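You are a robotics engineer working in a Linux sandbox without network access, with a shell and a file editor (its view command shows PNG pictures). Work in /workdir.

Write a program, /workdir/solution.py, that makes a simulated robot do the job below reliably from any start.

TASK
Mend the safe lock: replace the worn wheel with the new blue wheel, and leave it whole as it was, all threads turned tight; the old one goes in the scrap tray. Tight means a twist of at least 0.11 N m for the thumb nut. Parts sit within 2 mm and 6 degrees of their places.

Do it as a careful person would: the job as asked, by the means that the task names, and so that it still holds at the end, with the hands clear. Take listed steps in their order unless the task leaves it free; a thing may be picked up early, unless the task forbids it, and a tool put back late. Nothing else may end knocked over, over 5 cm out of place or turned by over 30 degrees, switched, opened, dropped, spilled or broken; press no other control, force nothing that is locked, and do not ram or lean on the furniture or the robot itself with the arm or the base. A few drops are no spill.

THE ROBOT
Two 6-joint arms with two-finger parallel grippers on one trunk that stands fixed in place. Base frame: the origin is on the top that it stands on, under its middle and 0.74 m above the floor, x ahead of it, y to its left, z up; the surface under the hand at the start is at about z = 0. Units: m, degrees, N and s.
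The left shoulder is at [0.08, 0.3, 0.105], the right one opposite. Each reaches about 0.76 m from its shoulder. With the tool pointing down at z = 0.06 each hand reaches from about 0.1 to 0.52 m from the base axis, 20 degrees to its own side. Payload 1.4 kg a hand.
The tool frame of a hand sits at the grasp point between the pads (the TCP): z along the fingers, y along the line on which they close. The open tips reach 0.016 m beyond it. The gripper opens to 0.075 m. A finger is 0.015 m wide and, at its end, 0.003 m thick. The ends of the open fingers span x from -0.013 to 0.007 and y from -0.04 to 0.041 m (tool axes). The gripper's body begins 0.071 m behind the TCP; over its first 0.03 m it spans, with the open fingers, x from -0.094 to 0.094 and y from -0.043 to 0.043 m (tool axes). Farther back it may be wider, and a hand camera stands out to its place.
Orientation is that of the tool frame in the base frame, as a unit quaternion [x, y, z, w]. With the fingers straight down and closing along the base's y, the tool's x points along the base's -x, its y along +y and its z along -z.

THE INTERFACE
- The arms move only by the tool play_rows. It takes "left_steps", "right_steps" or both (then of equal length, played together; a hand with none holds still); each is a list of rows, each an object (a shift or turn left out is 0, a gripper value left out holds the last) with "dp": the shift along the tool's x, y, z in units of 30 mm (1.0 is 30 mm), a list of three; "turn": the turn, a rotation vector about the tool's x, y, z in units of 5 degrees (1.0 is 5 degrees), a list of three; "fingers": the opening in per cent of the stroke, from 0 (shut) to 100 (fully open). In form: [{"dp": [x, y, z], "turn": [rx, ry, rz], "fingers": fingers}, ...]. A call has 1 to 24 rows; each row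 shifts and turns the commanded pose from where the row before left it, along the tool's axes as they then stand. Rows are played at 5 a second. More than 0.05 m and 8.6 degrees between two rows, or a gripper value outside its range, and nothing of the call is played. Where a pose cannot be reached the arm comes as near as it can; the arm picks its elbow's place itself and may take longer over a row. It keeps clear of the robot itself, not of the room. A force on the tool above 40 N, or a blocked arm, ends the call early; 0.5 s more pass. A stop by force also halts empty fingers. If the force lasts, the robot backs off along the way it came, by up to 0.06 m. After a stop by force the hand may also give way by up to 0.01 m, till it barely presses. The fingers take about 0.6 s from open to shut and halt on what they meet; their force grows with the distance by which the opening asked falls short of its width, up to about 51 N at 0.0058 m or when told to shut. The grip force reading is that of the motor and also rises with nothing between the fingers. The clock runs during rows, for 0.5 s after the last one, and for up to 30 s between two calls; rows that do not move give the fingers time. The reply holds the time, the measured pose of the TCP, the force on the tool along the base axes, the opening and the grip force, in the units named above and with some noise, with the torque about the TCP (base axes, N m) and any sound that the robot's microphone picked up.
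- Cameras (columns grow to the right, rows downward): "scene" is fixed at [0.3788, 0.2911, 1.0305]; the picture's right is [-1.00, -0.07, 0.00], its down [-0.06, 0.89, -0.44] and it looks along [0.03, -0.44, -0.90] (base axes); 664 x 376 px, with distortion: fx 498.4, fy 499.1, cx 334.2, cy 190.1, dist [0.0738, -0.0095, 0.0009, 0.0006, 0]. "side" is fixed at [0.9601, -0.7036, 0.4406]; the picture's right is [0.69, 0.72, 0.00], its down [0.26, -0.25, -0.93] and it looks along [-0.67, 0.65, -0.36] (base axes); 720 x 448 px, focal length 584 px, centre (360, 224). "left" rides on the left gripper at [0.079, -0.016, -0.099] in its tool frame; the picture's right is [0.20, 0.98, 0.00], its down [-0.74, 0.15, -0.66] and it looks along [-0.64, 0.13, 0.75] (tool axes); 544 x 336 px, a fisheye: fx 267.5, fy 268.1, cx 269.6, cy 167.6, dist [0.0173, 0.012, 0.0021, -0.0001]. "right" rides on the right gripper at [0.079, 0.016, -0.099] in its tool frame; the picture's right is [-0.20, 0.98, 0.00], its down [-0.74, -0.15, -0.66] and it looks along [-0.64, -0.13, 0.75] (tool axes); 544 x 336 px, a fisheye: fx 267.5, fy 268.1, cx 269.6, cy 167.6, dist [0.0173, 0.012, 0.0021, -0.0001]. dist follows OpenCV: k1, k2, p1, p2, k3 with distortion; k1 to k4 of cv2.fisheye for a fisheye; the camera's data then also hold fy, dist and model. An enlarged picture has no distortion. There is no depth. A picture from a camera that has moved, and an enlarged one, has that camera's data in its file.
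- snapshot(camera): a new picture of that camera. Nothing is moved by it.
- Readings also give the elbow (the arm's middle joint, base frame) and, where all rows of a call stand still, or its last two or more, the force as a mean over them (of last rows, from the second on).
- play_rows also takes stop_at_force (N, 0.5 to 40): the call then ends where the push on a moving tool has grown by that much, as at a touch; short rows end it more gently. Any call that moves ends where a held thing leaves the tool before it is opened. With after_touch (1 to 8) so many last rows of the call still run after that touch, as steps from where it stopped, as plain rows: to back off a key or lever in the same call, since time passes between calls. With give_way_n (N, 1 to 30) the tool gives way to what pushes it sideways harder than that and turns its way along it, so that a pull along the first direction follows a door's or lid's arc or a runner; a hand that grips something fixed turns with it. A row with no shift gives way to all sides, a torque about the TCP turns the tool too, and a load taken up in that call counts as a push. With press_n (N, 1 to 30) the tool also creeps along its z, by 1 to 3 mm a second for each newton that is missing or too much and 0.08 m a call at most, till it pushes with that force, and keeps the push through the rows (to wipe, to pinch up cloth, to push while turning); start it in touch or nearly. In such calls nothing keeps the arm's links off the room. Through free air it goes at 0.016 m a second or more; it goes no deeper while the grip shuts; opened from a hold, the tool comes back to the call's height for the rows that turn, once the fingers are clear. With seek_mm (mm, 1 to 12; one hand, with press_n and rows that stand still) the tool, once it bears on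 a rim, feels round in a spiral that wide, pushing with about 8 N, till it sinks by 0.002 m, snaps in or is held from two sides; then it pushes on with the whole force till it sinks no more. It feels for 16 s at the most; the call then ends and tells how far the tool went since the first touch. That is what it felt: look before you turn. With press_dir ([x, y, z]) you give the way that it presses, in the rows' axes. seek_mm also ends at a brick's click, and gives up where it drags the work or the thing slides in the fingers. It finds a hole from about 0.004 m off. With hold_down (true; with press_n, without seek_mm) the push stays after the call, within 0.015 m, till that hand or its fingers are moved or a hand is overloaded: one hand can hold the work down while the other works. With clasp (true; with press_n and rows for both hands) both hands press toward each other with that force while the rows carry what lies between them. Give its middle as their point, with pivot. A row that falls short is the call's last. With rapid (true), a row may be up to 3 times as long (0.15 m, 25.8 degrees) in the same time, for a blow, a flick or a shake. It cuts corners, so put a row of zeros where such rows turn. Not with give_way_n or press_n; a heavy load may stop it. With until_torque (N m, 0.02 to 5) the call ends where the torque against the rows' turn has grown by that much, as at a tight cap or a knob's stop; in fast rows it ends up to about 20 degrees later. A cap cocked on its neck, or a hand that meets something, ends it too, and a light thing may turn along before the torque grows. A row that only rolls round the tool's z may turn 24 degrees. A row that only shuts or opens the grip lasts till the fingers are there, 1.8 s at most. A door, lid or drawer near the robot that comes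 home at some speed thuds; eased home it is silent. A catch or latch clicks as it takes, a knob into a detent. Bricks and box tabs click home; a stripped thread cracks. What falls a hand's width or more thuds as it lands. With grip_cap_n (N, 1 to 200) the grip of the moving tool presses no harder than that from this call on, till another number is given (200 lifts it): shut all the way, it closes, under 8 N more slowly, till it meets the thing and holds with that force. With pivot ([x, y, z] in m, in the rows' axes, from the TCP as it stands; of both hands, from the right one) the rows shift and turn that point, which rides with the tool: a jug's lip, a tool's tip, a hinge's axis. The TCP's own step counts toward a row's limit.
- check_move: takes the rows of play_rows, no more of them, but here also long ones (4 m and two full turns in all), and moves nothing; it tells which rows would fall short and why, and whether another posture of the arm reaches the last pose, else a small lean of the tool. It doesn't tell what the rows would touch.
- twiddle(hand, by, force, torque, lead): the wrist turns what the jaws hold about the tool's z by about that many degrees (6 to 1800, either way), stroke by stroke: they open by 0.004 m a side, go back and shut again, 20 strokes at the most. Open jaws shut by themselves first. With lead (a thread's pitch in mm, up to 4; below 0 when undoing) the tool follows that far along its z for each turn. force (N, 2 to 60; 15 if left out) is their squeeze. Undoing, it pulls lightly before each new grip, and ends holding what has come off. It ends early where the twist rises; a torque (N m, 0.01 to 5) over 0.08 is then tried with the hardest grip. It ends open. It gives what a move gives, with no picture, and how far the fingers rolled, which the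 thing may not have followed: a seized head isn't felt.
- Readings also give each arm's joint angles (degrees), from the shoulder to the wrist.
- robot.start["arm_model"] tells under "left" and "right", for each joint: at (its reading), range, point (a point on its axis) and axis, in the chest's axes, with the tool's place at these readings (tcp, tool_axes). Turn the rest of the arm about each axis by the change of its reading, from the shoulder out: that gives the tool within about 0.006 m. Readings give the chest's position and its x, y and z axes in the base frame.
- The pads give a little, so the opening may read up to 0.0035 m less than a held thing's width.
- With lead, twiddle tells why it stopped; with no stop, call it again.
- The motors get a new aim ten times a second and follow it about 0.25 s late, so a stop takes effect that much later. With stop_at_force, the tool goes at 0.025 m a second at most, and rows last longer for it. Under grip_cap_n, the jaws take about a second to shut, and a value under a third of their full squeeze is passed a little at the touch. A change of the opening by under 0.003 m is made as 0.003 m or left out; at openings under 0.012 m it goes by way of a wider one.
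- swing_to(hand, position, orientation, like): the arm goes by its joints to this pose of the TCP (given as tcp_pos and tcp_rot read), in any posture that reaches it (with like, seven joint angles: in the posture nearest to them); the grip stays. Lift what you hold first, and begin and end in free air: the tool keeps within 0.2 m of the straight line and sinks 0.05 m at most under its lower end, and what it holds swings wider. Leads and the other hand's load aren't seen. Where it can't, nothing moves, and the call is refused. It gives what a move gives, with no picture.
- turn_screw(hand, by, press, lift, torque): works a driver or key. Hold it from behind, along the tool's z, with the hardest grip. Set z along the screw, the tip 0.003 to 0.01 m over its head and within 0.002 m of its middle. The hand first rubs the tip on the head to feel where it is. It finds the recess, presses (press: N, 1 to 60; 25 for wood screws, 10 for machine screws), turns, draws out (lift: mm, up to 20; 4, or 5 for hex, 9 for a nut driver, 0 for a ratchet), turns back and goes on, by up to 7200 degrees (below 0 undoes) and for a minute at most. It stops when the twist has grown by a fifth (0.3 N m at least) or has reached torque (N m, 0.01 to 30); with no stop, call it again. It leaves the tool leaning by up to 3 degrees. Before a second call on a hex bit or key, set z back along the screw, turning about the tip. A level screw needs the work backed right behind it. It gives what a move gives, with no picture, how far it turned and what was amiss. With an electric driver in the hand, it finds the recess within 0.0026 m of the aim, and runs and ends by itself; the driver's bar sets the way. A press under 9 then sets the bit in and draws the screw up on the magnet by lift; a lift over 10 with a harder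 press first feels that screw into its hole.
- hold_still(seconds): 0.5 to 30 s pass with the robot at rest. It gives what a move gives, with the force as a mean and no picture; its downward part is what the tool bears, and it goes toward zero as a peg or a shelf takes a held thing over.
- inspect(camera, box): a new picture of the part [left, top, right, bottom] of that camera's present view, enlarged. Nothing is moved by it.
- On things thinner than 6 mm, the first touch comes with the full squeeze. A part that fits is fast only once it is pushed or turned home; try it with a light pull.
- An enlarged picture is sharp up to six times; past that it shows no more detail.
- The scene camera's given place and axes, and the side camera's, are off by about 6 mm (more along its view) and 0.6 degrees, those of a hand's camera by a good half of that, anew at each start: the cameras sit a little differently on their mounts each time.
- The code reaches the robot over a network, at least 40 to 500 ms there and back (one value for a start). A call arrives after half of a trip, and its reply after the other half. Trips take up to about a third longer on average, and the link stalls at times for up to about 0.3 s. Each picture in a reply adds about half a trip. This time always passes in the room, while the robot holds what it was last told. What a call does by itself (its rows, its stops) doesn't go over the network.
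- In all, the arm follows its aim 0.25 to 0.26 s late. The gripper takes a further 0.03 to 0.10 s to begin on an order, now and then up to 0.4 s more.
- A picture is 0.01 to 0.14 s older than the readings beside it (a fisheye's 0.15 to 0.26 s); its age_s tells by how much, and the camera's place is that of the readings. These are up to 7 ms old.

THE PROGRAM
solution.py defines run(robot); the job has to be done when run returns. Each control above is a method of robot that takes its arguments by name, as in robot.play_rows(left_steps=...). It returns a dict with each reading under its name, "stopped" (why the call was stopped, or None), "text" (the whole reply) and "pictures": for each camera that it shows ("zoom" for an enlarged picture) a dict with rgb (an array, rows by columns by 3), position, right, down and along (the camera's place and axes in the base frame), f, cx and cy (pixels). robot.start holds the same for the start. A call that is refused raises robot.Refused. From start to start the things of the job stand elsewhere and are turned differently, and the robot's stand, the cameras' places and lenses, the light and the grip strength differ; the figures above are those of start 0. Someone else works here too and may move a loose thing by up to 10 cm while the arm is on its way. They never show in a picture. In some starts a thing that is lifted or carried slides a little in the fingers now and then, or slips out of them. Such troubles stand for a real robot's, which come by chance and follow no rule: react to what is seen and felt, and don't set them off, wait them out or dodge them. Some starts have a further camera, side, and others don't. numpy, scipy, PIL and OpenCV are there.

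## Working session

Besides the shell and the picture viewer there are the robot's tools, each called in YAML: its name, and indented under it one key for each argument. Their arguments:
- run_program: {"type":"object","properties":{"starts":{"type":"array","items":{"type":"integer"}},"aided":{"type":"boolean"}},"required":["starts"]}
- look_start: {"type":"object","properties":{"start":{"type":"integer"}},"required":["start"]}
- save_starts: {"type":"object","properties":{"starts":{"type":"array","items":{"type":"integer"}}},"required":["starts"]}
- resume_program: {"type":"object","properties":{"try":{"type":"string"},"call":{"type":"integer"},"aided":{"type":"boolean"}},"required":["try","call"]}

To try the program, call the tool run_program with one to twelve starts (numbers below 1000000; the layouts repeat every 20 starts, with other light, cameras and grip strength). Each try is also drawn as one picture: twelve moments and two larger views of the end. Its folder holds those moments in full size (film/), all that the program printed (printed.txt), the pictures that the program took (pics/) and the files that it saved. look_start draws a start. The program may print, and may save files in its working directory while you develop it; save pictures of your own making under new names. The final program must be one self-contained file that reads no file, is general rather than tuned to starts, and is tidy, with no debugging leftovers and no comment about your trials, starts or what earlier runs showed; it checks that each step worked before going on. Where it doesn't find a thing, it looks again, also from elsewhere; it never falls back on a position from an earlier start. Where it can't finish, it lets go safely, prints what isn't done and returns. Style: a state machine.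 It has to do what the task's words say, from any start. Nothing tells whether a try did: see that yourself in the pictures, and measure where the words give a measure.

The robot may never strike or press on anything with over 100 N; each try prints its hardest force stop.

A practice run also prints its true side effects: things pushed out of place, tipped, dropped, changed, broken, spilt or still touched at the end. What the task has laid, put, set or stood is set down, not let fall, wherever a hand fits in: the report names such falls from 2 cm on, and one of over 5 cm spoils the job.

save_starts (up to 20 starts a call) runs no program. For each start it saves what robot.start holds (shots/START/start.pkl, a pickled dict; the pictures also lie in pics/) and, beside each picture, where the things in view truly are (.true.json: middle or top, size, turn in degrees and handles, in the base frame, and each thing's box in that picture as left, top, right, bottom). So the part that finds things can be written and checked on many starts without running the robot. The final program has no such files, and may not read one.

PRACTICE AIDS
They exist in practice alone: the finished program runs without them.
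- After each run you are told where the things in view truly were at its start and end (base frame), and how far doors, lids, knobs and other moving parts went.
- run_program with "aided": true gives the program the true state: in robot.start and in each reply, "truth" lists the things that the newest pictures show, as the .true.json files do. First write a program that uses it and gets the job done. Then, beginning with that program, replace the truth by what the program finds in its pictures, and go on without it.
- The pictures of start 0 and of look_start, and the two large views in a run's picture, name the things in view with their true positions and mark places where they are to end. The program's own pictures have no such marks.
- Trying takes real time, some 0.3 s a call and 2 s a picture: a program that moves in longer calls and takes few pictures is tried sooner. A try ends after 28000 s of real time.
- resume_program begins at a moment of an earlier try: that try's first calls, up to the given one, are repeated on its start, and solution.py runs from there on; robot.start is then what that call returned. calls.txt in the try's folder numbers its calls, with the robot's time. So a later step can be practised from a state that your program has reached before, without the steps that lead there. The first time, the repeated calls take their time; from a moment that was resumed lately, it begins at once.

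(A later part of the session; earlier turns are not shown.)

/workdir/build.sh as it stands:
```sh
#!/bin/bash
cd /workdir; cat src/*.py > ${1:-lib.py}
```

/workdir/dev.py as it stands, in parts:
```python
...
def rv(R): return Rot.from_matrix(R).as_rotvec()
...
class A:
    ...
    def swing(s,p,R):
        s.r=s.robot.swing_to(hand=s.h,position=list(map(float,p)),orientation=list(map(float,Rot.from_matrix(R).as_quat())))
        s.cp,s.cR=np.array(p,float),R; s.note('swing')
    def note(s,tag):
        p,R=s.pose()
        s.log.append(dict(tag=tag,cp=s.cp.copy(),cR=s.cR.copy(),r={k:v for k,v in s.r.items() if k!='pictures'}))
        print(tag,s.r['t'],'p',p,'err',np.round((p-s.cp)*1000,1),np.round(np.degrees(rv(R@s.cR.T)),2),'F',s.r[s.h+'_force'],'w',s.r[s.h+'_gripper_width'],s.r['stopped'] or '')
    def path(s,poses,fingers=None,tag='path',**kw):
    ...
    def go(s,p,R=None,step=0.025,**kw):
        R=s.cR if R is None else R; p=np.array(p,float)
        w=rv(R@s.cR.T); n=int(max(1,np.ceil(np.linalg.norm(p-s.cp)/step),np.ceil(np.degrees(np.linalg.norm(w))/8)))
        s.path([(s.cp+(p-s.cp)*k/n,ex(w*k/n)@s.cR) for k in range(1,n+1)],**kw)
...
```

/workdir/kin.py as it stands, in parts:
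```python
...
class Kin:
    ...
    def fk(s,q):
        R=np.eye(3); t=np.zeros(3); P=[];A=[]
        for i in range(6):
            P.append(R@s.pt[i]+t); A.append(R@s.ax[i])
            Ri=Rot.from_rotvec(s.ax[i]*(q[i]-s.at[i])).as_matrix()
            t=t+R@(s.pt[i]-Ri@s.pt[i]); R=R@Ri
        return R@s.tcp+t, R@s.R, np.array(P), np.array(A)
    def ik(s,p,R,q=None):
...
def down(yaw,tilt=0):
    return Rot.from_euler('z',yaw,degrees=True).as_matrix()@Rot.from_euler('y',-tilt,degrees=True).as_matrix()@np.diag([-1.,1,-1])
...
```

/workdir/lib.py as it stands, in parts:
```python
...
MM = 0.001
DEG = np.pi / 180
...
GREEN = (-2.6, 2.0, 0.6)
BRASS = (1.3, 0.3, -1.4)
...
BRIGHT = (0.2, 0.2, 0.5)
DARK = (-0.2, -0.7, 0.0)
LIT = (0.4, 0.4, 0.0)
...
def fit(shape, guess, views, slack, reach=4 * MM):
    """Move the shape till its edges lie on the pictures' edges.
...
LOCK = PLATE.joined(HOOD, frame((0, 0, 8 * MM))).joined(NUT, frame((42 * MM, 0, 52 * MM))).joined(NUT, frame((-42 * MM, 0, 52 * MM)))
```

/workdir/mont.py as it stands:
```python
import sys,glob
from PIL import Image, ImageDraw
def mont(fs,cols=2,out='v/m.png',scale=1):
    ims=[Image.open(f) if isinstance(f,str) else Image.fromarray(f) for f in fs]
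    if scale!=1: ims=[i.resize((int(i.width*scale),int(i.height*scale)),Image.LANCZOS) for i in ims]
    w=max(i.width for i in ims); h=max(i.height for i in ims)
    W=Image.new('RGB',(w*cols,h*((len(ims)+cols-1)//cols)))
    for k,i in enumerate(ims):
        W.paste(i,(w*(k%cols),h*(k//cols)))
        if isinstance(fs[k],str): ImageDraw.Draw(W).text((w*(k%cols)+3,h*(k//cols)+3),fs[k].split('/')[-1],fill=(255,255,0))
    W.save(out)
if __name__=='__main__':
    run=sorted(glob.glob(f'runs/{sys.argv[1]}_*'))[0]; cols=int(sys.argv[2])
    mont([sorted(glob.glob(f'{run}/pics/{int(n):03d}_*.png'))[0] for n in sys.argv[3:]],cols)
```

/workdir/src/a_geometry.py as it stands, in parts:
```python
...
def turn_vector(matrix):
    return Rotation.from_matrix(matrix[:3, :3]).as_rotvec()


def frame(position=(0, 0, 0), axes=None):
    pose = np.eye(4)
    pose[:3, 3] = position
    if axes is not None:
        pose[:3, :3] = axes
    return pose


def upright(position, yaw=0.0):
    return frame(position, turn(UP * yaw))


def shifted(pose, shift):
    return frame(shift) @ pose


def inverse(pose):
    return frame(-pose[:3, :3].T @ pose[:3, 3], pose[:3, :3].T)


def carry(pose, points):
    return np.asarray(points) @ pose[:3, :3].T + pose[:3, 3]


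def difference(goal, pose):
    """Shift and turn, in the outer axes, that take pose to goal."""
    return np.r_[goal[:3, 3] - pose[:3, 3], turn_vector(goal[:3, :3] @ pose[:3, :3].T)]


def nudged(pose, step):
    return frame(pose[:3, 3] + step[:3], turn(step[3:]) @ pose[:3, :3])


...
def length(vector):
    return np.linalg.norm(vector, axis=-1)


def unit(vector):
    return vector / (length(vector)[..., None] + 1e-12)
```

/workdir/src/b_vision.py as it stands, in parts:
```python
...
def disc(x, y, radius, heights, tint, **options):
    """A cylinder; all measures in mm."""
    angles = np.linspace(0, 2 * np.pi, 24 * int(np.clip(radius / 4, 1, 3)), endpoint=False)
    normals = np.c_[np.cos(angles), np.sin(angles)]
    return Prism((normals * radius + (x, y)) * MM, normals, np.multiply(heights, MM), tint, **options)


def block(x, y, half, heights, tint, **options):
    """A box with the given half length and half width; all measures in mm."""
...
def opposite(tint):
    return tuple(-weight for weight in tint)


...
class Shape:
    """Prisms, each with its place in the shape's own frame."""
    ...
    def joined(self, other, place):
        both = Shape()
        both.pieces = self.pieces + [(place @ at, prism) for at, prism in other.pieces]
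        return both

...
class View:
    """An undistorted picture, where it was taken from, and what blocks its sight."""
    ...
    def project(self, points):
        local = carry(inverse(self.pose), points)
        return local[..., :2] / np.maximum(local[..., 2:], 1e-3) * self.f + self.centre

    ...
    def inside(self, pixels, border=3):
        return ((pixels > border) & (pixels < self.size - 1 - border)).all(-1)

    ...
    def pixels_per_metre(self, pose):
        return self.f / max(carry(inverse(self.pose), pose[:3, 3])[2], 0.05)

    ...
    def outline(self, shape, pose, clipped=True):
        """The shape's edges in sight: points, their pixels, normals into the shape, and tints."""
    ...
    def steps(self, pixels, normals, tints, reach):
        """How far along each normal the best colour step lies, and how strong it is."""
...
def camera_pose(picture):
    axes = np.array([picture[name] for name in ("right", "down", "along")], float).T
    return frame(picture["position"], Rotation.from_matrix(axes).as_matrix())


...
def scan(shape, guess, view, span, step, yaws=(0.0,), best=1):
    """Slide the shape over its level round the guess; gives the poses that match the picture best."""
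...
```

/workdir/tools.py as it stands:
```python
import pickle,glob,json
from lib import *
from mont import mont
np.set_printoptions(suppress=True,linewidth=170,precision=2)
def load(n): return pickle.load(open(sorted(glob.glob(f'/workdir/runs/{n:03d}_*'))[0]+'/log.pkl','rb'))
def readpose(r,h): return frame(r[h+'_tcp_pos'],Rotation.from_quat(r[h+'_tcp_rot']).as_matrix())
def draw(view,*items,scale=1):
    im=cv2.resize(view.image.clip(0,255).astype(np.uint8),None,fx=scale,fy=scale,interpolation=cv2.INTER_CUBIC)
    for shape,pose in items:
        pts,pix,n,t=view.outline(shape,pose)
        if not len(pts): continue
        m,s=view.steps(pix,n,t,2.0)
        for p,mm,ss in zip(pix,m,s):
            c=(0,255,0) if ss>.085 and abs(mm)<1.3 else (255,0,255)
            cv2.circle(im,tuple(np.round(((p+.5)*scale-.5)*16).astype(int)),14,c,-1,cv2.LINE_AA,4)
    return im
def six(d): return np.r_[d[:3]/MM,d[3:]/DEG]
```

View /workdir/v/m.png

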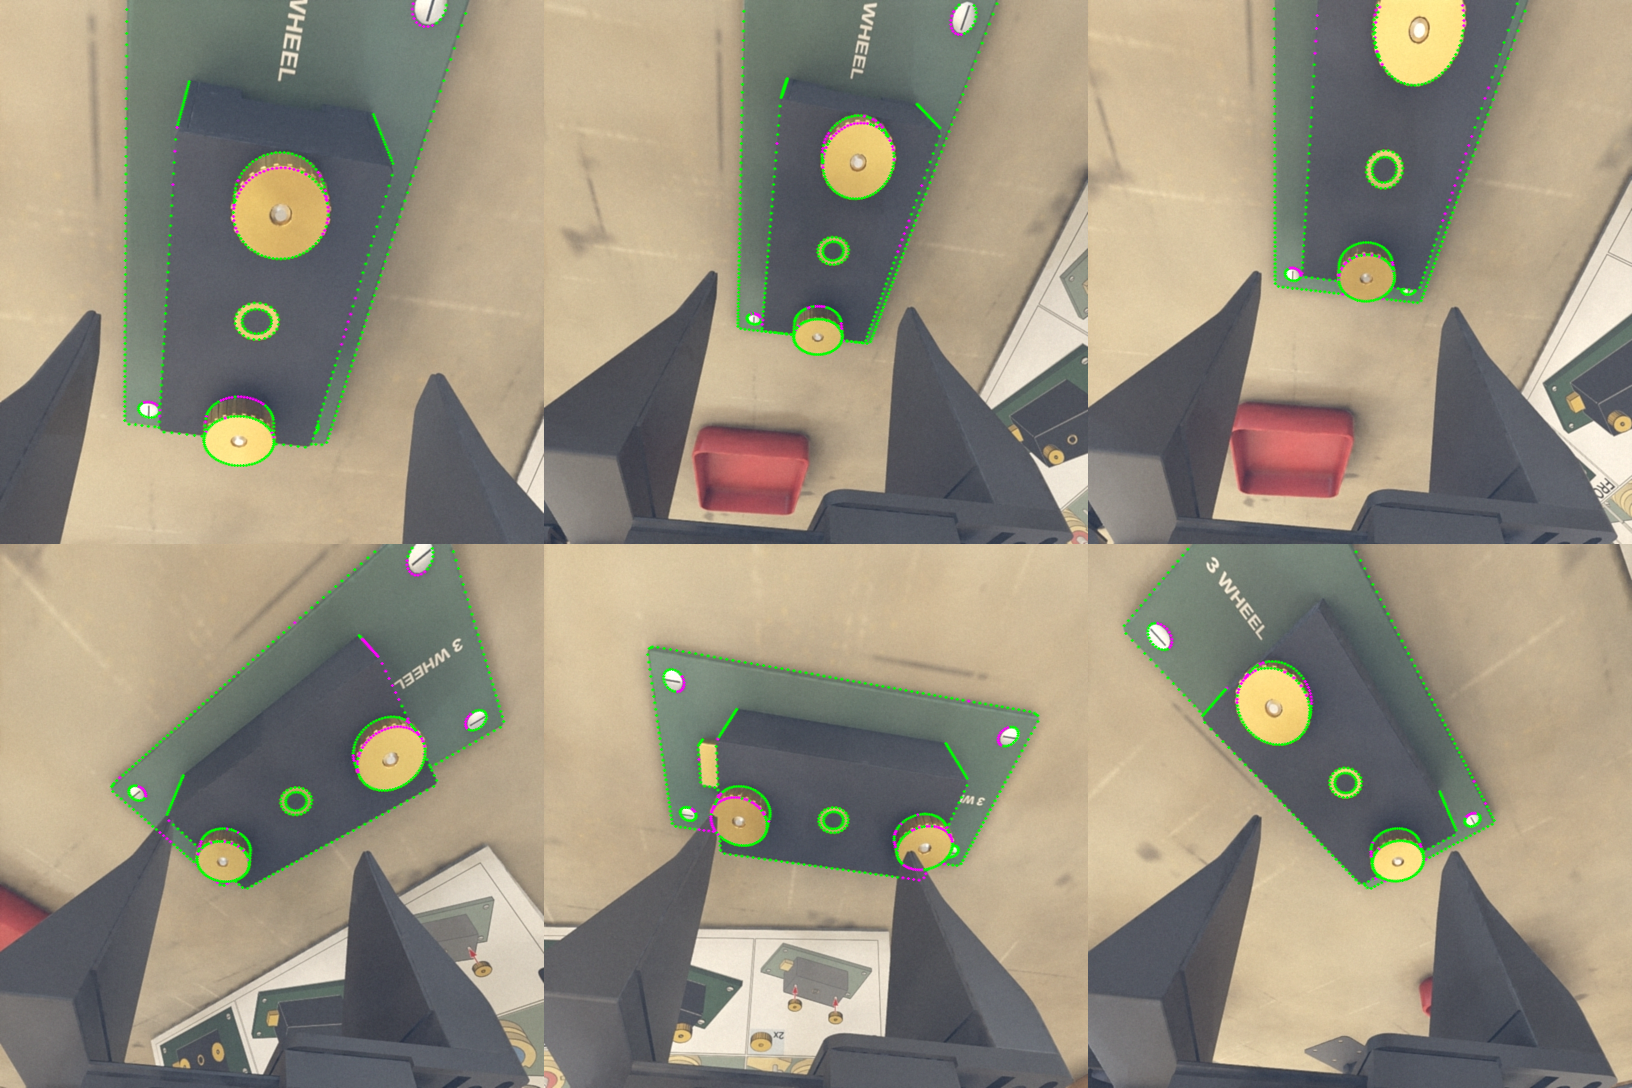

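```bash
cd /workdir; rm -f v/m.png; sed -i "s#^def load(n).*#def load(n,s='*'): return pickle.load(open(sorted(glob.glob(f'/workdir/runs/{n:03d}_start{s}'))[0]+'/log.pkl','rb'))#" tools.py; python3 -c "
from tools import *
ims=[]
for s in (1,0):
    ims+=[e['pic']['rgb'] for e in load(6,s) if e['tag']=='pic'][:4]
mont(ims,4,scale=0.75)"
```

```text
(no output)
```

View /workdir/v/m.png

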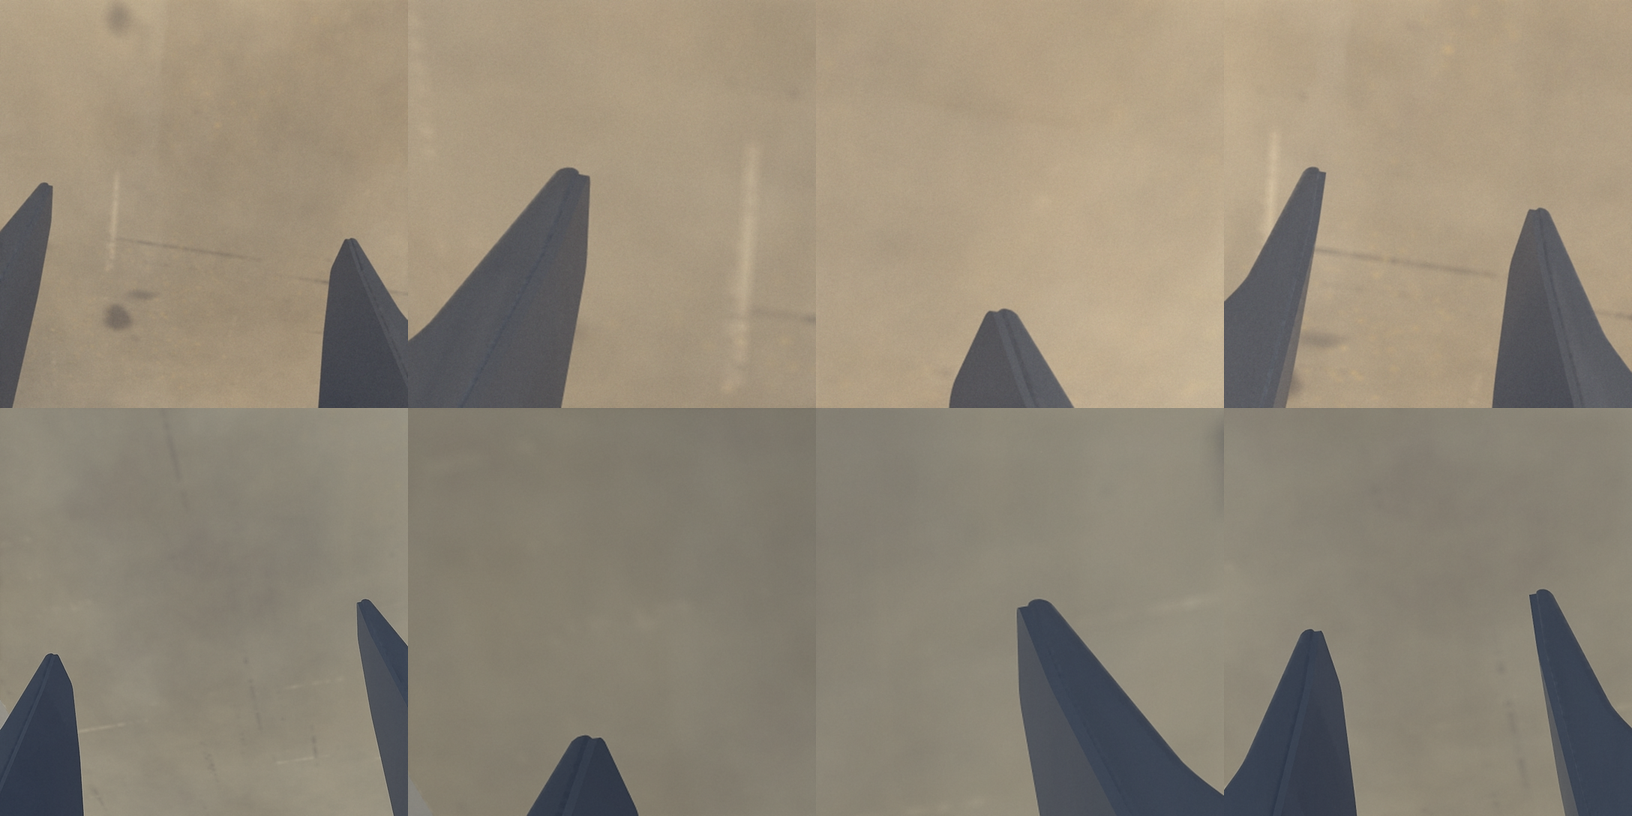

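```bash
cd /workdir; rm -f v/m.png; cat >> tools.py <<'E'
def bundle(shape,obs,names=None,fixed=(),reach=3.0):
    """obs: list of (view,pose). Linear BA of per-prism dx,dy,dtop,dlow,growx,growy (mm). fixed: (prism,param) pairs"""
    K=len(shape.pieces); H=np.eye(6*K)*0.05; b=np.zeros(6*K); N=np.zeros(K)
    for i,j in fixed: H[6*i+j,6*i+j]+=1e8
    data=[]
    for view,pose in obs:
        pts,pix,n,t=view.outline(shape,pose); m,s=view.steps(pix,n,t,reach); w=np.clip((s-.05)/.12,0,1)
        g=np.stack([((view.project(carry(pose,pts+1e-5*e))-pix)*n).sum(1) for e in np.eye(3)],1)/1e-5*MM
        Jp=np.c_[g,np.cross(pts*10,g)]; J=np.zeros((len(pts),6*K)); best=np.full(len(pts),1e9)
        for k,(at,pr) in enumerate(shape.pieces):
            l=carry(inverse(at),pts); d=length(l[:,None,:2]-pr.outline[None]); j=d.argmin(1)
            dd=d.min(1)+10*np.maximum(0,np.maximum(l[:,2]-pr.high,pr.low-l[:,2])); sel=(dd<best)&(dd<0.004); best[sel]=dd[sel]
            gl=g@at[:3,:3]; nn=pr.normals[j]; box=len(np.unique(pr.normals,axis=0))==4
            row=np.c_[gl[:,0],gl[:,1],gl[:,2]*(abs(l[:,2]-pr.high)<1e-6),gl[:,2]*(abs(l[:,2]-pr.low)<1e-6)*(pr.high>pr.low),
                      gl[:,0]*np.sign(l[:,0]-pr.outline[:,0].mean())*(abs(l[:,0]-pr.outline[:,0].mean())>np.ptp(pr.outline[:,0])/2-1e-5) if box else (gl[:,:2]*nn).sum(1), gl[:,1]*np.sign(l[:,1]-pr.outline[:,1].mean())*(abs(l[:,1]-pr.outline[:,1].mean())>np.ptp(pr.outline[:,1])/2-1e-5)*box]
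            J[sel]=0; J[sel,6*k:6*k+6]=row[sel]
        data.append([J,Jp,m,w,np.zeros(6)])
    x=np.zeros(6*K)
    for sc in (3,2,1,.7,.6,.6):
        HH=H.copy(); bb=b.copy(); keep=[]
        for J,Jp,m,w,y in data:
            ww=w/(1+((m-J@x-Jp@y)/sc)**2)**2
            A=np.linalg.inv(Jp.T@(Jp*ww[:,None])+1e-4*np.eye(6)); B=J.T@(Jp*ww[:,None])
            HH+=J.T@(J*ww[:,None])-B@A@B.T; bb+=J.T@(ww*m)-B@A@(Jp.T@(ww*m)); keep.append((A,ww))
        x=np.linalg.solve(HH,bb)
        for d,(A,ww) in zip(data,keep): d[4]=A@(d[1].T@(ww*(d[2]-d[0]@x)))
    sd=np.sqrt(np.diag(np.linalg.inv(HH)))
    for k in range(K):
        pr=shape.pieces[k][1]
        print(k,'at',carry(shape.pieces[k][0],np.r_[pr.outline.mean(0),pr.high])*1000,'r',round(np.ptp(pr.outline[:,0])*500,1),' d:',' '.join(f'{nm}={v:+.2f}' for nm,v,s in zip(('x','y','top','low','gx','gy'),x[6*k:],sd[6*k:]) if 1e-3<s<.5))
E
cat > t2.py <<'E'
from tools import *
obs=[];D={}
for s in (1,3,0,15,9,6):
    log=load(6,s); meta=log[0]; L=upright(meta['L'],meta['yaw']*DEG); D[s]=[]
    for e in [e for e in log if e['tag']=='pic'][4:]:
        v=View(e['pic'])
        g=scan(LOCK,L,v,0.03,0.002,np.arange(-6,7,3)*DEG)[0]
        m=fit(LOCK,g,[v],(20,20,20,6,6,6),6*MM)
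        if m.share<0.6: print('bad',s,m.share,m.count); continue
        obs.append((v,m.pose))
        T=readpose(e['r'],meta['h']); D[s].append((T,L@inverse(m.pose)@v.pose,v.pose,e['r'],m))
    print(s,np.round([d[-1].share for d in D[s]],2))
pickle.dump(D,open('D.pkl','wb'))
bundle(LOCK,obs,fixed=[(7,0),(7,1),(7,2),(9,0),(9,1),(10,0),(10,1),(0,1),(0,3)])
E
python3 t2.py
```

```text
1 [0.82 0.76 0.76 0.73 0.76 0.79 0.78 0.74 0.79 0.75 0.82 0.81 0.79 0.82]
3 [0.85 0.83 0.75 0.77 0.77 0.8  0.78 0.75 0.78 0.75 0.84 0.81 0.82 0.81]
0 [0.8  0.79 0.82 0.8  0.77 0.82 0.75 0.75 0.73 0.77 0.75 0.79 0.83 0.79]
15 [0.83 0.79 0.75 0.8  0.77 0.76 0.78 0.79 0.76 0.8  0.79 0.7  0.72 0.74]
9 [0.81 0.81 0.77 0.71 0.77 0.77 0.77 0.75 0.73 0.71 0.82 0.77 0.81 0.78]
6 [0.81 0.77 0.8  0.8  0.74 0.76 0.78 0.74 0.79 0.78 0.76 0.79 0.72 0.83]
0 at [ 0. -0.  8.] r 95.0  d: x=+0.05 top=-0.50 gx=-0.17 gy=-0.28
1 at [-84.  -37.    8.6] r 4.8  d: x=-0.01 y=-0.08 top=+0.45 gx=-0.37
2 at [-84.   37.    8.6] r 4.8  d: x=+0.02 y=-0.00 top=+0.35 gx=-0.34
3 at [ 84.  -37.    8.6] r 4.8  d: x=+0.04 y=-0.12 top=+0.56 gx=-0.39
4 at [84.  37.   8.6] r 4.8  d: x=-0.01 y=-0.13 top=+0.59 gx=-0.33
5 at [52.  0. 18.] r 20.0  d: y=-0.09 top=-1.78 gy=+0.54
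6 at [ 0. -0. 52.] r 54.0  d: x=+0.03 y=-0.01 top=-0.47 gx=-0.10 gy=-0.12
7 at [-0.  0. 52.] r 7.0  d: gx=+0.03
8 at [-0. -0. 52.] r 4.7  d: x=+0.01 y=-0.03 top=-0.08 gx=+0.17
9 at [42. -0. 65.] r 12.3  d: top=-0.59 low=+0.91 gx=+0.24
10 at [-42.  -0.  65.] r 12.3  d: top=-0.65 low=+0.83 gx=+0.23
```

```bash
cd /workdir; cat > src/c_models.py <<'E'

PLATE = Shape(block(0, 0, (94.85, 47.75), (0, 7.8), GREEN),
              *(disc(x, y, 4.45, (9.3, 9.3), BRIGHT) for x in (-84, 84) for y in (-37, 37)),
              block(52, 0, (20, 11.7), (8, 16.2), BRASS, foot=False))
HOOD = Shape(block(0, 0, (53.9, 28.9), (0, 43.85), DARK, foot=False),
             disc(0, 0, 7, (44.3, 44.3), BRASS), disc(0, 0, 4.9, (44.3, 44.3), opposite(BRASS)))
NUT = Shape(disc(0, 0, 12.5, (4.2, 12.7), BRASS, crease=LIT))
LOCK = PLATE.joined(HOOD, frame((0, 0, 8 * MM))).joined(NUT, frame((42 * MM, 0, 52 * MM))).joined(NUT, frame((-42 * MM, 0, 52 * MM)))
E
./build.sh; python3 t2.py; cat > t3.py <<'E'
from tools import *
from kin import Kin
from scipy.optimize import least_squares
D=pickle.load(open('D.pkl','rb'))
for s,rows in D.items():
    meta=load(6,s)[0]; k=Kin(meta['model'],np.array(meta['chest'])); h=meta['h']
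    mount=inverse(rows[0][0])@rows[0][2]
    def res(x,mode):
        out=[]
        M=nudged(mount,x[:6])
        for T,C,Cn,r,m in rows:
            Tn=Cn@inverse(mount)
            if mode=='const': P=nudged(Tn,x[6:12])
            else:
                q=np.radians(np.array(r[h+'_joint angles'])[[0,1,3,4,5,6]])
                p0,R0,_,_=k.fk(q); p1,R1,_,_=k.fk(q+x[6:12])
                P=nudged(Tn,np.r_[p1-p0,turn_vector(R1@R0.T)])
                if mode=='joint+t': P=shifted(P,x[12:15])
            out.append(six(difference(C@inverse(M),P))*[1,1,1,3,3,3])
        return np.r_[np.ravel(out),x[3:6]/(0.3*DEG)*.3,x[:3]/(2*MM)*.3,x[12:]*10]
    for mode in ('const','joint','joint+t'):
        o=least_squares(res,np.zeros(15),args=(mode,),x_scale=1e-3)
        r=o.fun[:-9].reshape(-1,6)/[1,1,1,3,3,3]
        print(s,mode,'rms',r.std(0),'mount',six(o.x[:6]),'par',six(o.x[6:12]) if mode=='const' else o.x[6:12]/DEG,o.x[12:]/MM if mode=='joint+t' else '')
E
python3 t3.py
```

```text
1 [0.94 0.9  0.87 0.87 0.91 0.95 0.93 0.86 0.93 0.87 0.93 0.9  0.95 0.97]
3 [0.95 0.92 0.87 0.88 0.93 0.95 0.93 0.85 0.92 0.88 0.95 0.88 0.96 0.95]
0 [0.88 0.95 0.93 0.95 0.88 0.92 0.92 0.81 0.84 0.88 0.87 0.89 0.95 0.9 ]
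15 [0.92 0.89 0.85 0.94 0.9  0.88 0.89 0.92 0.94 0.88 0.94 0.85 0.83 0.89]
9 [0.94 0.9  0.89 0.83 0.92 0.94 0.91 0.87 0.88 0.81 0.94 0.86 0.95 0.94]
6 [0.92 0.92 0.92 0.93 0.87 0.89 0.91 0.85 0.92 0.91 0.82 0.88 0.83 0.88]
0 at [0.  0.  7.8] r 94.8  d: x=+0.06 top=-0.01 gx=-0.02 gy=-0.07
1 at [-84.  -37.    9.3] r 4.5  d: x=+0.00 y=-0.09 top=+0.02 gx=+0.00
2 at [-84.   37.    9.3] r 4.5  d: x=+0.04 y=-0.02 top=-0.10 gx=+0.02
3 at [ 84.  -37.    9.3] r 4.5  d: x=+0.06 y=-0.13 top=+0.14 gx=-0.02
4 at [84.  37.   9.3] r 4.5  d: x=+0.01 y=-0.11 top=+0.12 gx=+0.03
5 at [52.   0.  16.2] r 20.0  d: y=-0.05 top=-0.06 gy=+0.01
6 at [-0.    0.   51.85] r 53.9  d: x=+0.03 y=-0.01 top=-0.04 gx=-0.00 gy=-0.02
7 at [-0.   0.  52.3] r 7.0  d: gx=+0.02
8 at [-0.   0.  52.3] r 4.9  d: x=+0.02 y=-0.04 top=-0.11 gx=-0.03
9 at [42.   0.  64.7] r 12.5  d: top=-0.02 low=-0.02 gx=+0.05
10 at [-42.    0.   64.7] r 12.5  d: top=-0.09 low=-0.09 gx=+0.05
1 const rms [0.64 0.65 1.09 0.17 0.26 0.13] mount [ 1.63  4.78 -6.04 -0.28  0.16  1.71] par [-5.57 -9.79 -2.16 -2.53 -2.07 -0.97] 
1 joint rms [0.71 0.68 1.47 0.15 0.21 0.14] mount [ 1.14  0.68 -5.73 -0.36  0.05 -0.01] par [ 1.69 -2.35  3.12 -3.89 -0.45 -0.98] 
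1 joint+t rms [0.54 0.72 0.31 0.08 0.12 0.14] mount [ 1.3   0.46 -6.24 -0.22  0.09 -0.03] par [-0.27 -0.07  0.07 -3.18 -0.58 -2.94] [-15.3   -1.03  -2.  ]
3 const rms [0.72 0.72 1.54 0.14 0.23 0.13] mount [-0.48  4.22 -4.09 -0.22 -0.01  0.73] par [ -5.23 -10.98  -1.48  -2.21  -2.5    0.14] 
3 joint rms [0.72 0.79 1.88 0.18 0.24 0.13] mount [-0.8   2.85 -4.26 -0.42 -0.13 -0.08] par [ 2.1  -2.16  2.86 -3.89  0.15  1.39] 
3 joint+t rms [0.5  0.62 0.37 0.08 0.13 0.14] mount [-0.58  2.54 -4.62 -0.24 -0.06 -0.11] par [-0.36  0.83 -0.69 -3.44 -0.02 -1.07] [-19.77  -0.82  -0.22]
0 const rms [0.6  0.48 0.5  0.12 0.09 0.13] mount [ 1.38  0.69 -2.01  0.04  0.09  0.29] par [-0.83  1.62 -2.93 -0.91 -1.09 -0.34] 
0 joint rms [0.62 0.55 0.33 0.11 0.07 0.18] mount [ 1.5  -0.01 -2.28  0.19  0.07  0.  ] par [ 0.85 -0.14  0.95 -1.03  1.39  1.34] 
0 joint+t rms [0.46 0.55 0.41 0.11 0.07 0.17] mount [ 1.57 -0.03 -0.83  0.1   0.07  0.  ] par [ 0.05 -0.53  1.11 -0.8   1.38  0.55] [-2.31  5.21 -0.29]
15 const rms [0.27 1.   0.64 0.14 0.09 0.13] mount [ 0.31  1.15 -5.38  0.25 -0.2  -0.  ] par [ 0.09 -1.03 -3.29 -0.41 -1.35 -0.25] 
15 joint rms [0.3  0.99 0.93 0.14 0.1  0.13] mount [ 0.74  1.07 -2.64  0.27 -0.26 -0.04] par [ 0.16 -1.21  1.69 -1.81 -0.01 -0.13] 
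15 joint+t rms [0.33 1.03 0.3  0.13 0.1  0.13] mount [ 0.3   1.08 -4.94  0.25 -0.22 -0.04] par [ 0.28  0.    0.81 -2.2  -0.04 -0.01] [-5.31  2.31  1.03]
9 const rms [0.71 0.65 0.76 0.11 0.15 0.2 ] mount [-2.38  4.08 -2.07 -0.11  0.19  0.56] par [-0.04 -1.41 -5.72  0.98 -1.34 -0.5 ] 
9 joint rms [0.76 0.65 0.42 0.12 0.16 0.15] mount [-2.69  2.47 -1.17 -0.16  0.19 -0.11] par [ 1.02 -0.12  1.21 -1.41  1.62 -0.26] 
9 joint+t rms [0.61 0.73 0.34 0.09 0.14 0.15] mount [-2.39  2.46 -1.28 -0.07  0.19 -0.1 ] par [ 0.02  0.1   0.7  -1.14  1.62 -1.26] [-4.57 -3.73 -1.16]
6 const rms [1.13 0.6  0.99 0.12 0.18 0.14] mount [ 1.66 -0.62  2.95  0.11  0.13  0.32] par [ 4.96 -3.64  1.03 -3.24 -1.19  0.98] 
6 joint rms [0.99 0.91 0.79 0.12 0.09 0.16] mount [ 0.85 -0.62 -2.93  0.1   0.16  0.04] par [ 0.34  1.67 -1.23  1.22  2.93 -0.54] 
6 joint+t rms [0.54 0.47 0.52 0.13 0.08 0.16] mount [ 1.57 -0.78  1.17  0.08  0.12  0.04] par [ 0.19 -0.7   1.36  1.08  2.93 -0.69] [5.71 8.96 0.49]
```

```bash
cd /workdir
cat > t4.py <<'E'
from tools import *
from scipy.optimize import least_squares
S=(1,3,0,15,9,6); mx={1:(1.3,.46),3:(-.58,2.54),0:(1.57,-.03),15:(.3,1.08),9:(-2.39,2.46),6:(1.57,-.78)}
data=[]
for s in S:
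    log=load(6,s); h=log[0]['h']
    for e in [e for e in log if e['tag']=='pic'][:3]:
        T=readpose(e['r'],h); v=View(e['pic'],inverse(T)@camera_pose(e['pic'])); data.append((S.index(s),v,e['r'][h+'_gripper_width']))
    print(s,h,v.pose[:3,3]*1000,v.pose[:3,:3].T.round(4).tolist() if s in(1,0,3,6) else '')
# lines: pad bottom, flare, outer, end
def lines(p):
    zb,fx,fy,fs,xo,yo,so,xe,yb=p
    return [((4.5,0,zb),(-3.5,yb,zb),(0,1,0)),((fx,fy*0+yb,zb-1),(fx-16,fy,zb-1-16*fs),(0,1,0)),((xo,yo,13),(xo,yo+so*20,-7),(0,-1,0)),((xe,1.2,16),(xe,2.0,16),(0,0,-1))]
def samples(p,w):
    P=[];Tn=[];I=[]
    for sg in (1,-1):
        for (a,b,i),n in zip(lines(p),(8,12,16,3)):
            a,b=np.array(a,float),np.array(b,float); m=np.array([1,sg,1])
            for t in np.linspace(0,1,n): P.append((a+(b-a)*t+[0,w*500,0])*m*MM);Tn.append(unit(b-a)*m);I.append(np.array(i)*m)
    return np.array(P),np.array(Tn),np.array(I,float)
class Fix:
    high=low=0
    def __init__(s,p,w): s.d=samples(p,w)
    def edges(s,eye): return [(*s.d,(-.45,-.45,0))]
p=np.array([16,-6.5,.3,.78,7,2.9,.17,6.5,0]); M=np.zeros((6,6))
p0=p.copy()
for it,reach in enumerate((5,2,1,.6,.4,.4)):
    obs=[]
    for k,v,w in data:
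        sh=Shape(Fix(p,w)); pose=nudged(np.eye(4),M[k])
        if it==0:
            if abs(v.centre[0]-272)<100 and v.f<1000:
                pose=fit(sh,scan(sh,pose,v,8*MM,0.5*MM)[0],[v],(4,4,4,.1,.1,.1),2*MM).pose; M[k]=difference(pose,np.eye(4))
            pose=nudged(np.eye(4),M[k]); reach=1.5
        pts,pix,n,t=v.outline(sh,pose,clipped=False); m,st=v.steps(pix,n,t,round(reach*MM*v.pixels_per_metre(pose)))
        obs.append((pix+n*m[:,None],n,(st>.15)*v.inside(pix)))
    def res(x):
        out=[]
        for (k,v,w),(q,n,ok) in zip(data,obs):
            pose=nudged(np.eye(4),x[9+6*k:15+6*k]*np.repeat([MM,DEG],3))
            out.append(((v.project(carry(pose,samples(x[:9],w)[0]))-q)*n).sum(1)*ok*1000/v.pixels_per_metre(pose)/.1)
        for k,s in enumerate(S):
            pose=inverse(nudged(np.eye(4),x[9+6*k:15+6*k]*np.repeat([MM,DEG],3))); v=data[3*k][1]
            d=six(difference(pose@v.pose,v.pose))
            out.append((d-[*mx[s],0,0,0,0])/[.5,1,3,.25,.25,.25])
        out.append((x[:9]-p0)/[.5,2,1,.3,.3,1,.1,.5,.1])
        return np.concatenate(out)
    o=least_squares(res,np.r_[p,np.ravel([six(m) for m in M])],loss='soft_l1'); p=o.x[:9]; M=o.x[9:].reshape(6,6)*np.repeat([MM,DEG],3)
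    print(p,np.median(abs(o.fun[o.fun!=0])))
for k,s in enumerate(S):
    v=data[3*k][1]; print(s,six(difference(inverse(nudged(np.eye(4),M[k]))@v.pose,v.pose)),mx[s])
mont([draw(v,(Shape(Fix(p,w)),nudged(np.eye(4),M[k]))) for k,v,w in data[:3]+data[6:9]],3,scale=.7)
E
python3 t4.py
```

```text
1 left [ 78.96 -16.45 -98.84] [[0.2035, 0.9791, 0.002], [-0.7414, 0.1555, -0.6528], [-0.6394, 0.1314, 0.7576]]
3 left [ 81.75 -17.46 -98.38] [[0.2027, 0.9792, 0.001], [-0.7399, 0.1539, -0.6548], [-0.6414, 0.132, 0.7558]]
0 right [ 78.3   15.   -99.11] [[-0.204, 0.979, -0.0004], [-0.7401, -0.1545, -0.6545], [-0.6408, -0.1332, 0.7561]]
15 left [ 80.27 -16.76 -99.61] 
9 left [ 78.43 -16.14 -99.43] 
6 right [ 79.52  15.83 -98.43] [[-0.2032, 0.9791, 0.002], [-0.7415, -0.1526, -0.6534], [-0.6395, -0.1343, 0.757]]
[17.78 -6.03  0.02  1.09  5.92  3.58  0.18  6.98  0.02] 0.4205636452716751
[16.72 -5.88 -0.03  1.17  6.3   3.37  0.18  6.62 -0.  ] 0.466929065012194
[16.88 -6.11  0.08  1.16  6.07  3.48  0.18  6.64  0.  ] 0.47763810080539204
[16.68 -6.    0.06  1.16  6.16  3.43  0.18  6.59  0.  ] 0.48599707778404677
[16.42 -5.84  0.02  1.17  6.31  3.38  0.18  6.55 -0.  ] 0.4797856162997288
[16.34 -5.78  0.02  1.17  6.36  3.39  0.17  6.56  0.  ] 0.4705545890495402
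1 [ 1.72  0.8  -3.24  0.16  0.19 -0.13] (1.3, 0.46)
3 [-3.48  5.2  -2.26  0.38  0.08  0.21] (-0.58, 2.54)
0 [ 2.42  0.96  1.36  0.12 -0.1  -0.05] (1.57, -0.03)
15 [-0.05  1.49  0.13  0.16 -0.46  0.32] (0.3, 1.08)
9 [-1.56  2.36  3.76  0.07  0.28 -0.22] (-2.39, 2.46)
6 [ 1.24 -1.63  0.53  0.07 -0.21 -0.44] (1.57, -0.78)
```

View /workdir/v/m.png

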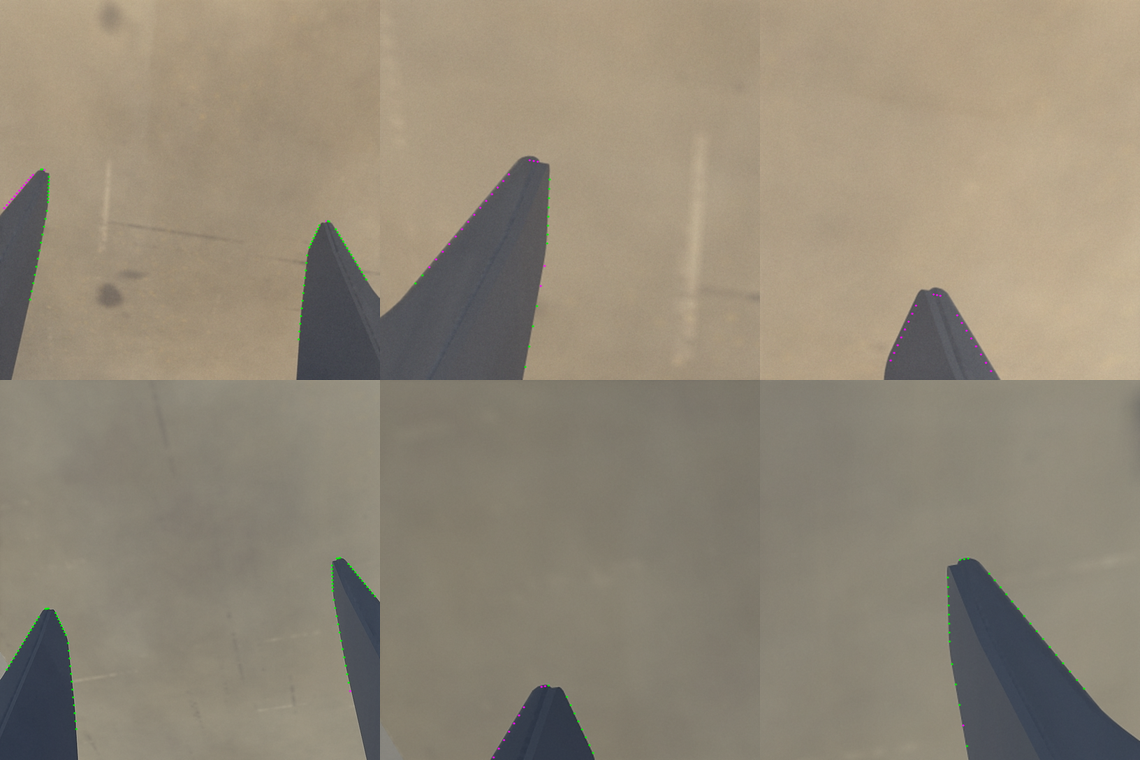

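```bash
cd /workdir; rm -f v/m.png; python3 - <<'E'
from tools import *
for h in ('left','right'):
    M=[]
    for s in range(20):
        d=pickle.load(open(f'shots/{s}/start.pkl','rb')); m=inverse(readpose(d,h))@camera_pose(d['pictures'][h]); M.append(np.r_[m[:3,3]/MM,turn_vector(m)/DEG,d['pictures'][h]['f'],d['pictures'][h]['cx'],d['pictures'][h]['cy']])
    print(h,np.mean(M,0),np.std(M,0))
E
python3 - <<'E'
import re
s=open('/workdir/t4.py').read()
s=s.replace("T=readpose(e['r'],h); v=View(e['pic'],inverse(T)@camera_pose(e['pic']));","d0=pickle.load(open(f'shots/{s}/start.pkl','rb')); v=View(e['pic'],inverse(readpose(d0,h))@camera_pose(d0['pictures'][h]));")
s=s.replace("    print(s,h,v.pose","    #print(s,h,v.pose")
open('/workdir/t4.py','w').write(s)
E
python3 t4.py
```

```text
left [ 79.   -16.42 -99.37 -34.33 -27.99  74.72 267.5  269.6  167.6 ] [0.73 0.58 0.17 0.08 0.06 0.05 0.   0.   0.  ]
right [ 79.07  16.27 -98.98 -29.54 -36.22  96.83 267.5  269.6  167.6 ] [0.8  1.08 0.2  0.08 0.07 0.06 0.   0.   0.  ]
[16.23 -5.64  0.04  1.08  6.42  3.23  0.17  6.39  0.  ] 0.18949908163142276
[16.28 -5.91  0.09  1.13  6.35  3.27  0.17  6.4  -0.  ] 0.20420870099684402
[16.27 -5.93  0.12  1.13  6.35  3.27  0.17  6.4  -0.01] 0.2108457891892028
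[16.24 -5.92  0.11  1.13  6.36  3.26  0.17  6.39 -0.  ] 0.20489230554379173
[16.24 -5.91  0.11  1.13  6.37  3.26  0.17  6.39 -0.  ] 0.2062150197210762
[16.24 -5.91  0.11  1.13  6.37  3.26  0.17  6.4  -0.  ] 0.2075649595226018
1 [ 2.19  0.28 -2.45 -0.01  0.15 -0.29] (1.3, 0.46)
3 [-0.75  4.17 -1.44 -0.13  0.05 -0.07] (-0.58, 2.54)
0 [ 2.01  0.64  0.88  0.05  0.03 -0.08] (1.57, -0.03)
15 [ 0.23  1.56 -0.38  0.16 -0.17  0.28] (0.3, 1.08)
9 [-1.59  2.65  3.39  0.14  0.37 -0.19] (-2.39, 2.46)
6 [ 1.28 -1.28  1.18  0.11  0.02 -0.48] (1.57, -0.78)
```

```bash
cd /workdir
cat > solution.py <<'E'
import sys; sys.path.insert(0,'/workdir')
from dev import *
import io,contextlib
np.set_printoptions(suppress=True,precision=2,linewidth=150)
def run(robot):
    h='left'; a=A(robot,h); k=Kin(robot.start['arm_model'][h],np.array(robot.start['chest position']))
    rng=np.random.default_rng(0)
    P0=np.array([0.30,0.2,0.075]); R0=down(-70)
    with contextlib.redirect_stdout(io.StringIO()):
        a.swing([0.33,0.26,0.12],down(-30)); a.go(P0+[0,0,0.03],R0); a.go(P0,R0)
    q0,_=k.ik(P0,R0); qu,_=k.ik(P0+[0,0,0.01],R0); print(np.degrees(q0),np.degrees(qu-q0))
    up=qu-q0
    off=np.radians([0.8,-1.8,-2.2,2.5,2.2,2.2])
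    print('off',(k.fk(q0+off)[0]-P0)*1000,(k.fk(q0+off*[1,1,1,1,-1,1])[0]-P0)*1000)
    band=np.radians([0.3,-.75,-.65,.8,.9,.7])
    mans={'fast':[off,off,0*off,0*off],'ramp':[off,off,off*.66,off*.33,0*off,0*off],
          'dither':[band*x for x in (2.2,-2,1.8,-1.6,1.4,-1.2,1,-.8,.6,-.4,0,0)],
          'dither2':[band*x for x in (1.8,1.8,-1.5,-1.5,1.2,1.2,-1,-1,.8,.8,-.6,-.6,0,0)],
          'up':[up*1.2,up*1.2,up*.8,up*.4,0*up,0*up]}
    for name,m in mans.items():
        E=[];E2=[]
        for i in range(10):
            P=P0+rng.uniform(-.002,.002,3); q,_=k.ik(P,R0,q0)
            with contextlib.redirect_stdout(io.StringIO()):
                a.path([k.fk(q+d)[:2] for d in m])
                p,R=a.pose(); E.append(np.r_[(p-P)*1000,np.degrees(rv(R@R0.T))])
                if i%2:
                    a.go(P-[0,0,0.012],step=0.004); p2,R=a.pose(); E2.append((p2-p)*1000)
        print(name,'mean',np.mean(E,0),'sd',np.std(E,0),'| descent',np.mean(E2,0),np.std(E2,0))
E
```

```text
(no output)
```

run_program:
  starts: [1,7]

```text
start 1: the program ran to its end; ended at 151 s after 78 calls; force stops 0; side effects: none; picture: runs/007_start1/film.png
truly, at the start (base frame, m): blue wheel middle [0.25, 0.3, 0.016], turned -90.0 degrees; lock hood middle [0.3, 0.08, 0.03], turned -90.0 degrees; thumb nut middle [0.3, 0.122, 0.058], turned -90.0 degrees; thumb nut middle [0.3, 0.038, 0.058], turned -90.0 degrees; scrap top [0.27, -0.22, 0.004], turned -90.0 degrees; scrap tray middle [0.27, -0.22, 0.015], turned -90.0 degrees; leaflet middle [0.554, -0.043, 0.133], turned -80.0 degrees; relocker box middle [0.66, -0.42, 0.035], turned -90.0 degrees; dial ring box middle [0.66, 0.56, 0.055], turned -89.0 degrees
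truly, at the end (base frame, m): blue wheel middle [0.25, 0.3, 0.016], turned -90.0 degrees; lock hood middle [0.3, 0.08, 0.03], turned -90.0 degrees; thumb nut middle [0.3, 0.122, 0.058], turned -90.0 degrees; thumb nut middle [0.3, 0.038, 0.058], turned -90.0 degrees; scrap top [0.27, -0.22, 0.004], turned -90.0 degrees; scrap tray middle [0.27, -0.22, 0.015], turned -90.0 degrees; leaflet middle [0.554, -0.043, 0.133], turned -80.0 degrees; relocker box middle [0.66, -0.42, 0.035], turned -90.0 degrees
[ 29.     5.4  110.41  64.19  90.   -41.  ] [ 0.   -0.41 -1.86  2.27  0.   -0.  ]
off [ 1.09  1.06 18.35] [ -5.2  -10.05  16.23]
fast mean [ 0.87 -0.79  4.92  0.06 -0.83  0.12] sd [0.75 0.55 0.76 0.11 0.14 0.16] | descent [ -0.32   0.74 -11.72] [0.85 0.58 1.  ]
ramp mean [ 0.42 -0.15  5.29  0.34 -0.79  0.15] sd [0.52 0.41 0.9  0.12 0.1  0.14] | descent [ -0.08  -0.04 -12.02] [0.59 0.45 1.2 ]
dither mean [-0.43  0.11 -0.13  0.09  0.15  0.05] sd [0.61 0.45 0.54 0.12 0.13 0.13] | descent [ 1.2  -1.06 -7.24] [0.43 0.43 0.63]
dither2 mean [ 0.29 -0.24  0.09  0.04  0.06  0.12] sd [0.9  0.52 0.61 0.13 0.19 0.13] | descent [ 1.28 -0.16 -6.7 ] [1.19 0.34 0.98]
up mean [ 0.63 -0.4   3.32  0.02  0.09  0.36] sd [0.59 0.49 1.28 0.14 0.27 0.07] | descent [ 0.1  -0.1  -9.96] [0.53 0.48 0.5 ]

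start 7: the program ran to its end; ended at 146 s after 78 calls; force stops 0; side effects: none; picture: runs/007_start7/film.png
truly, at the start (base frame, m): blue wheel middle [0.25, 0.3, 0.016], turned -90.0 degrees; lock hood middle [0.3, 0.08, 0.03], turned -90.0 degrees; thumb nut middle [0.3, 0.122, 0.058], turned -90.0 degrees; thumb nut middle [0.3, 0.038, 0.058], turned -90.0 degrees; scrap top [0.27, -0.22, 0.004], turned -90.0 degrees; scrap tray middle [0.27, -0.22, 0.015], turned -90.0 degrees; leaflet middle [0.568, 0.126, 0.133], turned -74.0 degrees; relocker box middle [0.66, -0.42, 0.035], turned -90.0 degrees; dial ring box middle [0.66, 0.56, 0.055], turned -89.0 degrees
truly, at the end (base frame, m): blue wheel middle [0.25, 0.3, 0.016], turned -90.0 degrees; lock hood middle [0.3, 0.08, 0.03], turned -90.0 degrees; thumb nut middle [0.3, 0.122, 0.058], turned -90.0 degrees; thumb nut middle [0.3, 0.038, 0.058], turned -90.0 degrees; scrap top [0.27, -0.22, 0.004], turned -90.0 degrees; scrap tray middle [0.27, -0.22, 0.015], turned -90.0 degrees; leaflet middle [0.568, 0.126, 0.133], turned -74.0 degrees; relocker box middle [0.66, -0.42, 0.035], turned -90.0 degrees
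[ 28.99   5.43 110.34  64.24  90.   -41.01] [ 0.   -0.41 -1.86  2.27  0.    0.  ]
off [ 1.08  1.06 18.36] [ -5.22 -10.04  16.24]
fast mean [ 2.07 -0.44  5.2  -0.   -1.02  0.11] sd [1.28 1.18 1.36 0.13 0.21 0.18] | descent [ -1.3    0.58 -12.76] [0.32 0.71 1.52]
ramp mean [ 1.04 -0.2   5.26  0.23 -0.85  0.13] sd [0.54 0.57 1.28 0.12 0.13 0.13] | descent [ -0.22   0.02 -11.72] [0.27 0.68 0.64]
dither mean [-0.72  0.21 -0.14  0.06  0.1   0.12] sd [0.79 0.73 0.47 0.13 0.09 0.16] | descent [ 2.12 -1.34 -7.  ] [1.35 0.85 0.42]
dither2 mean [ 0.09 -0.46 -0.57  0.08  0.17  0.22] sd [0.76 0.97 0.68 0.16 0.16 0.14] | descent [ 1.5  -0.72 -6.66] [1.16 0.87 0.59]
up mean [ 0.99 -1.75  3.04 -0.09  0.09  0.38] sd [0.59 0.4  1.02 0.14 0.21 0.05] | descent [  0.28  -0.24 -10.36] [0.5  0.55 0.16]
```

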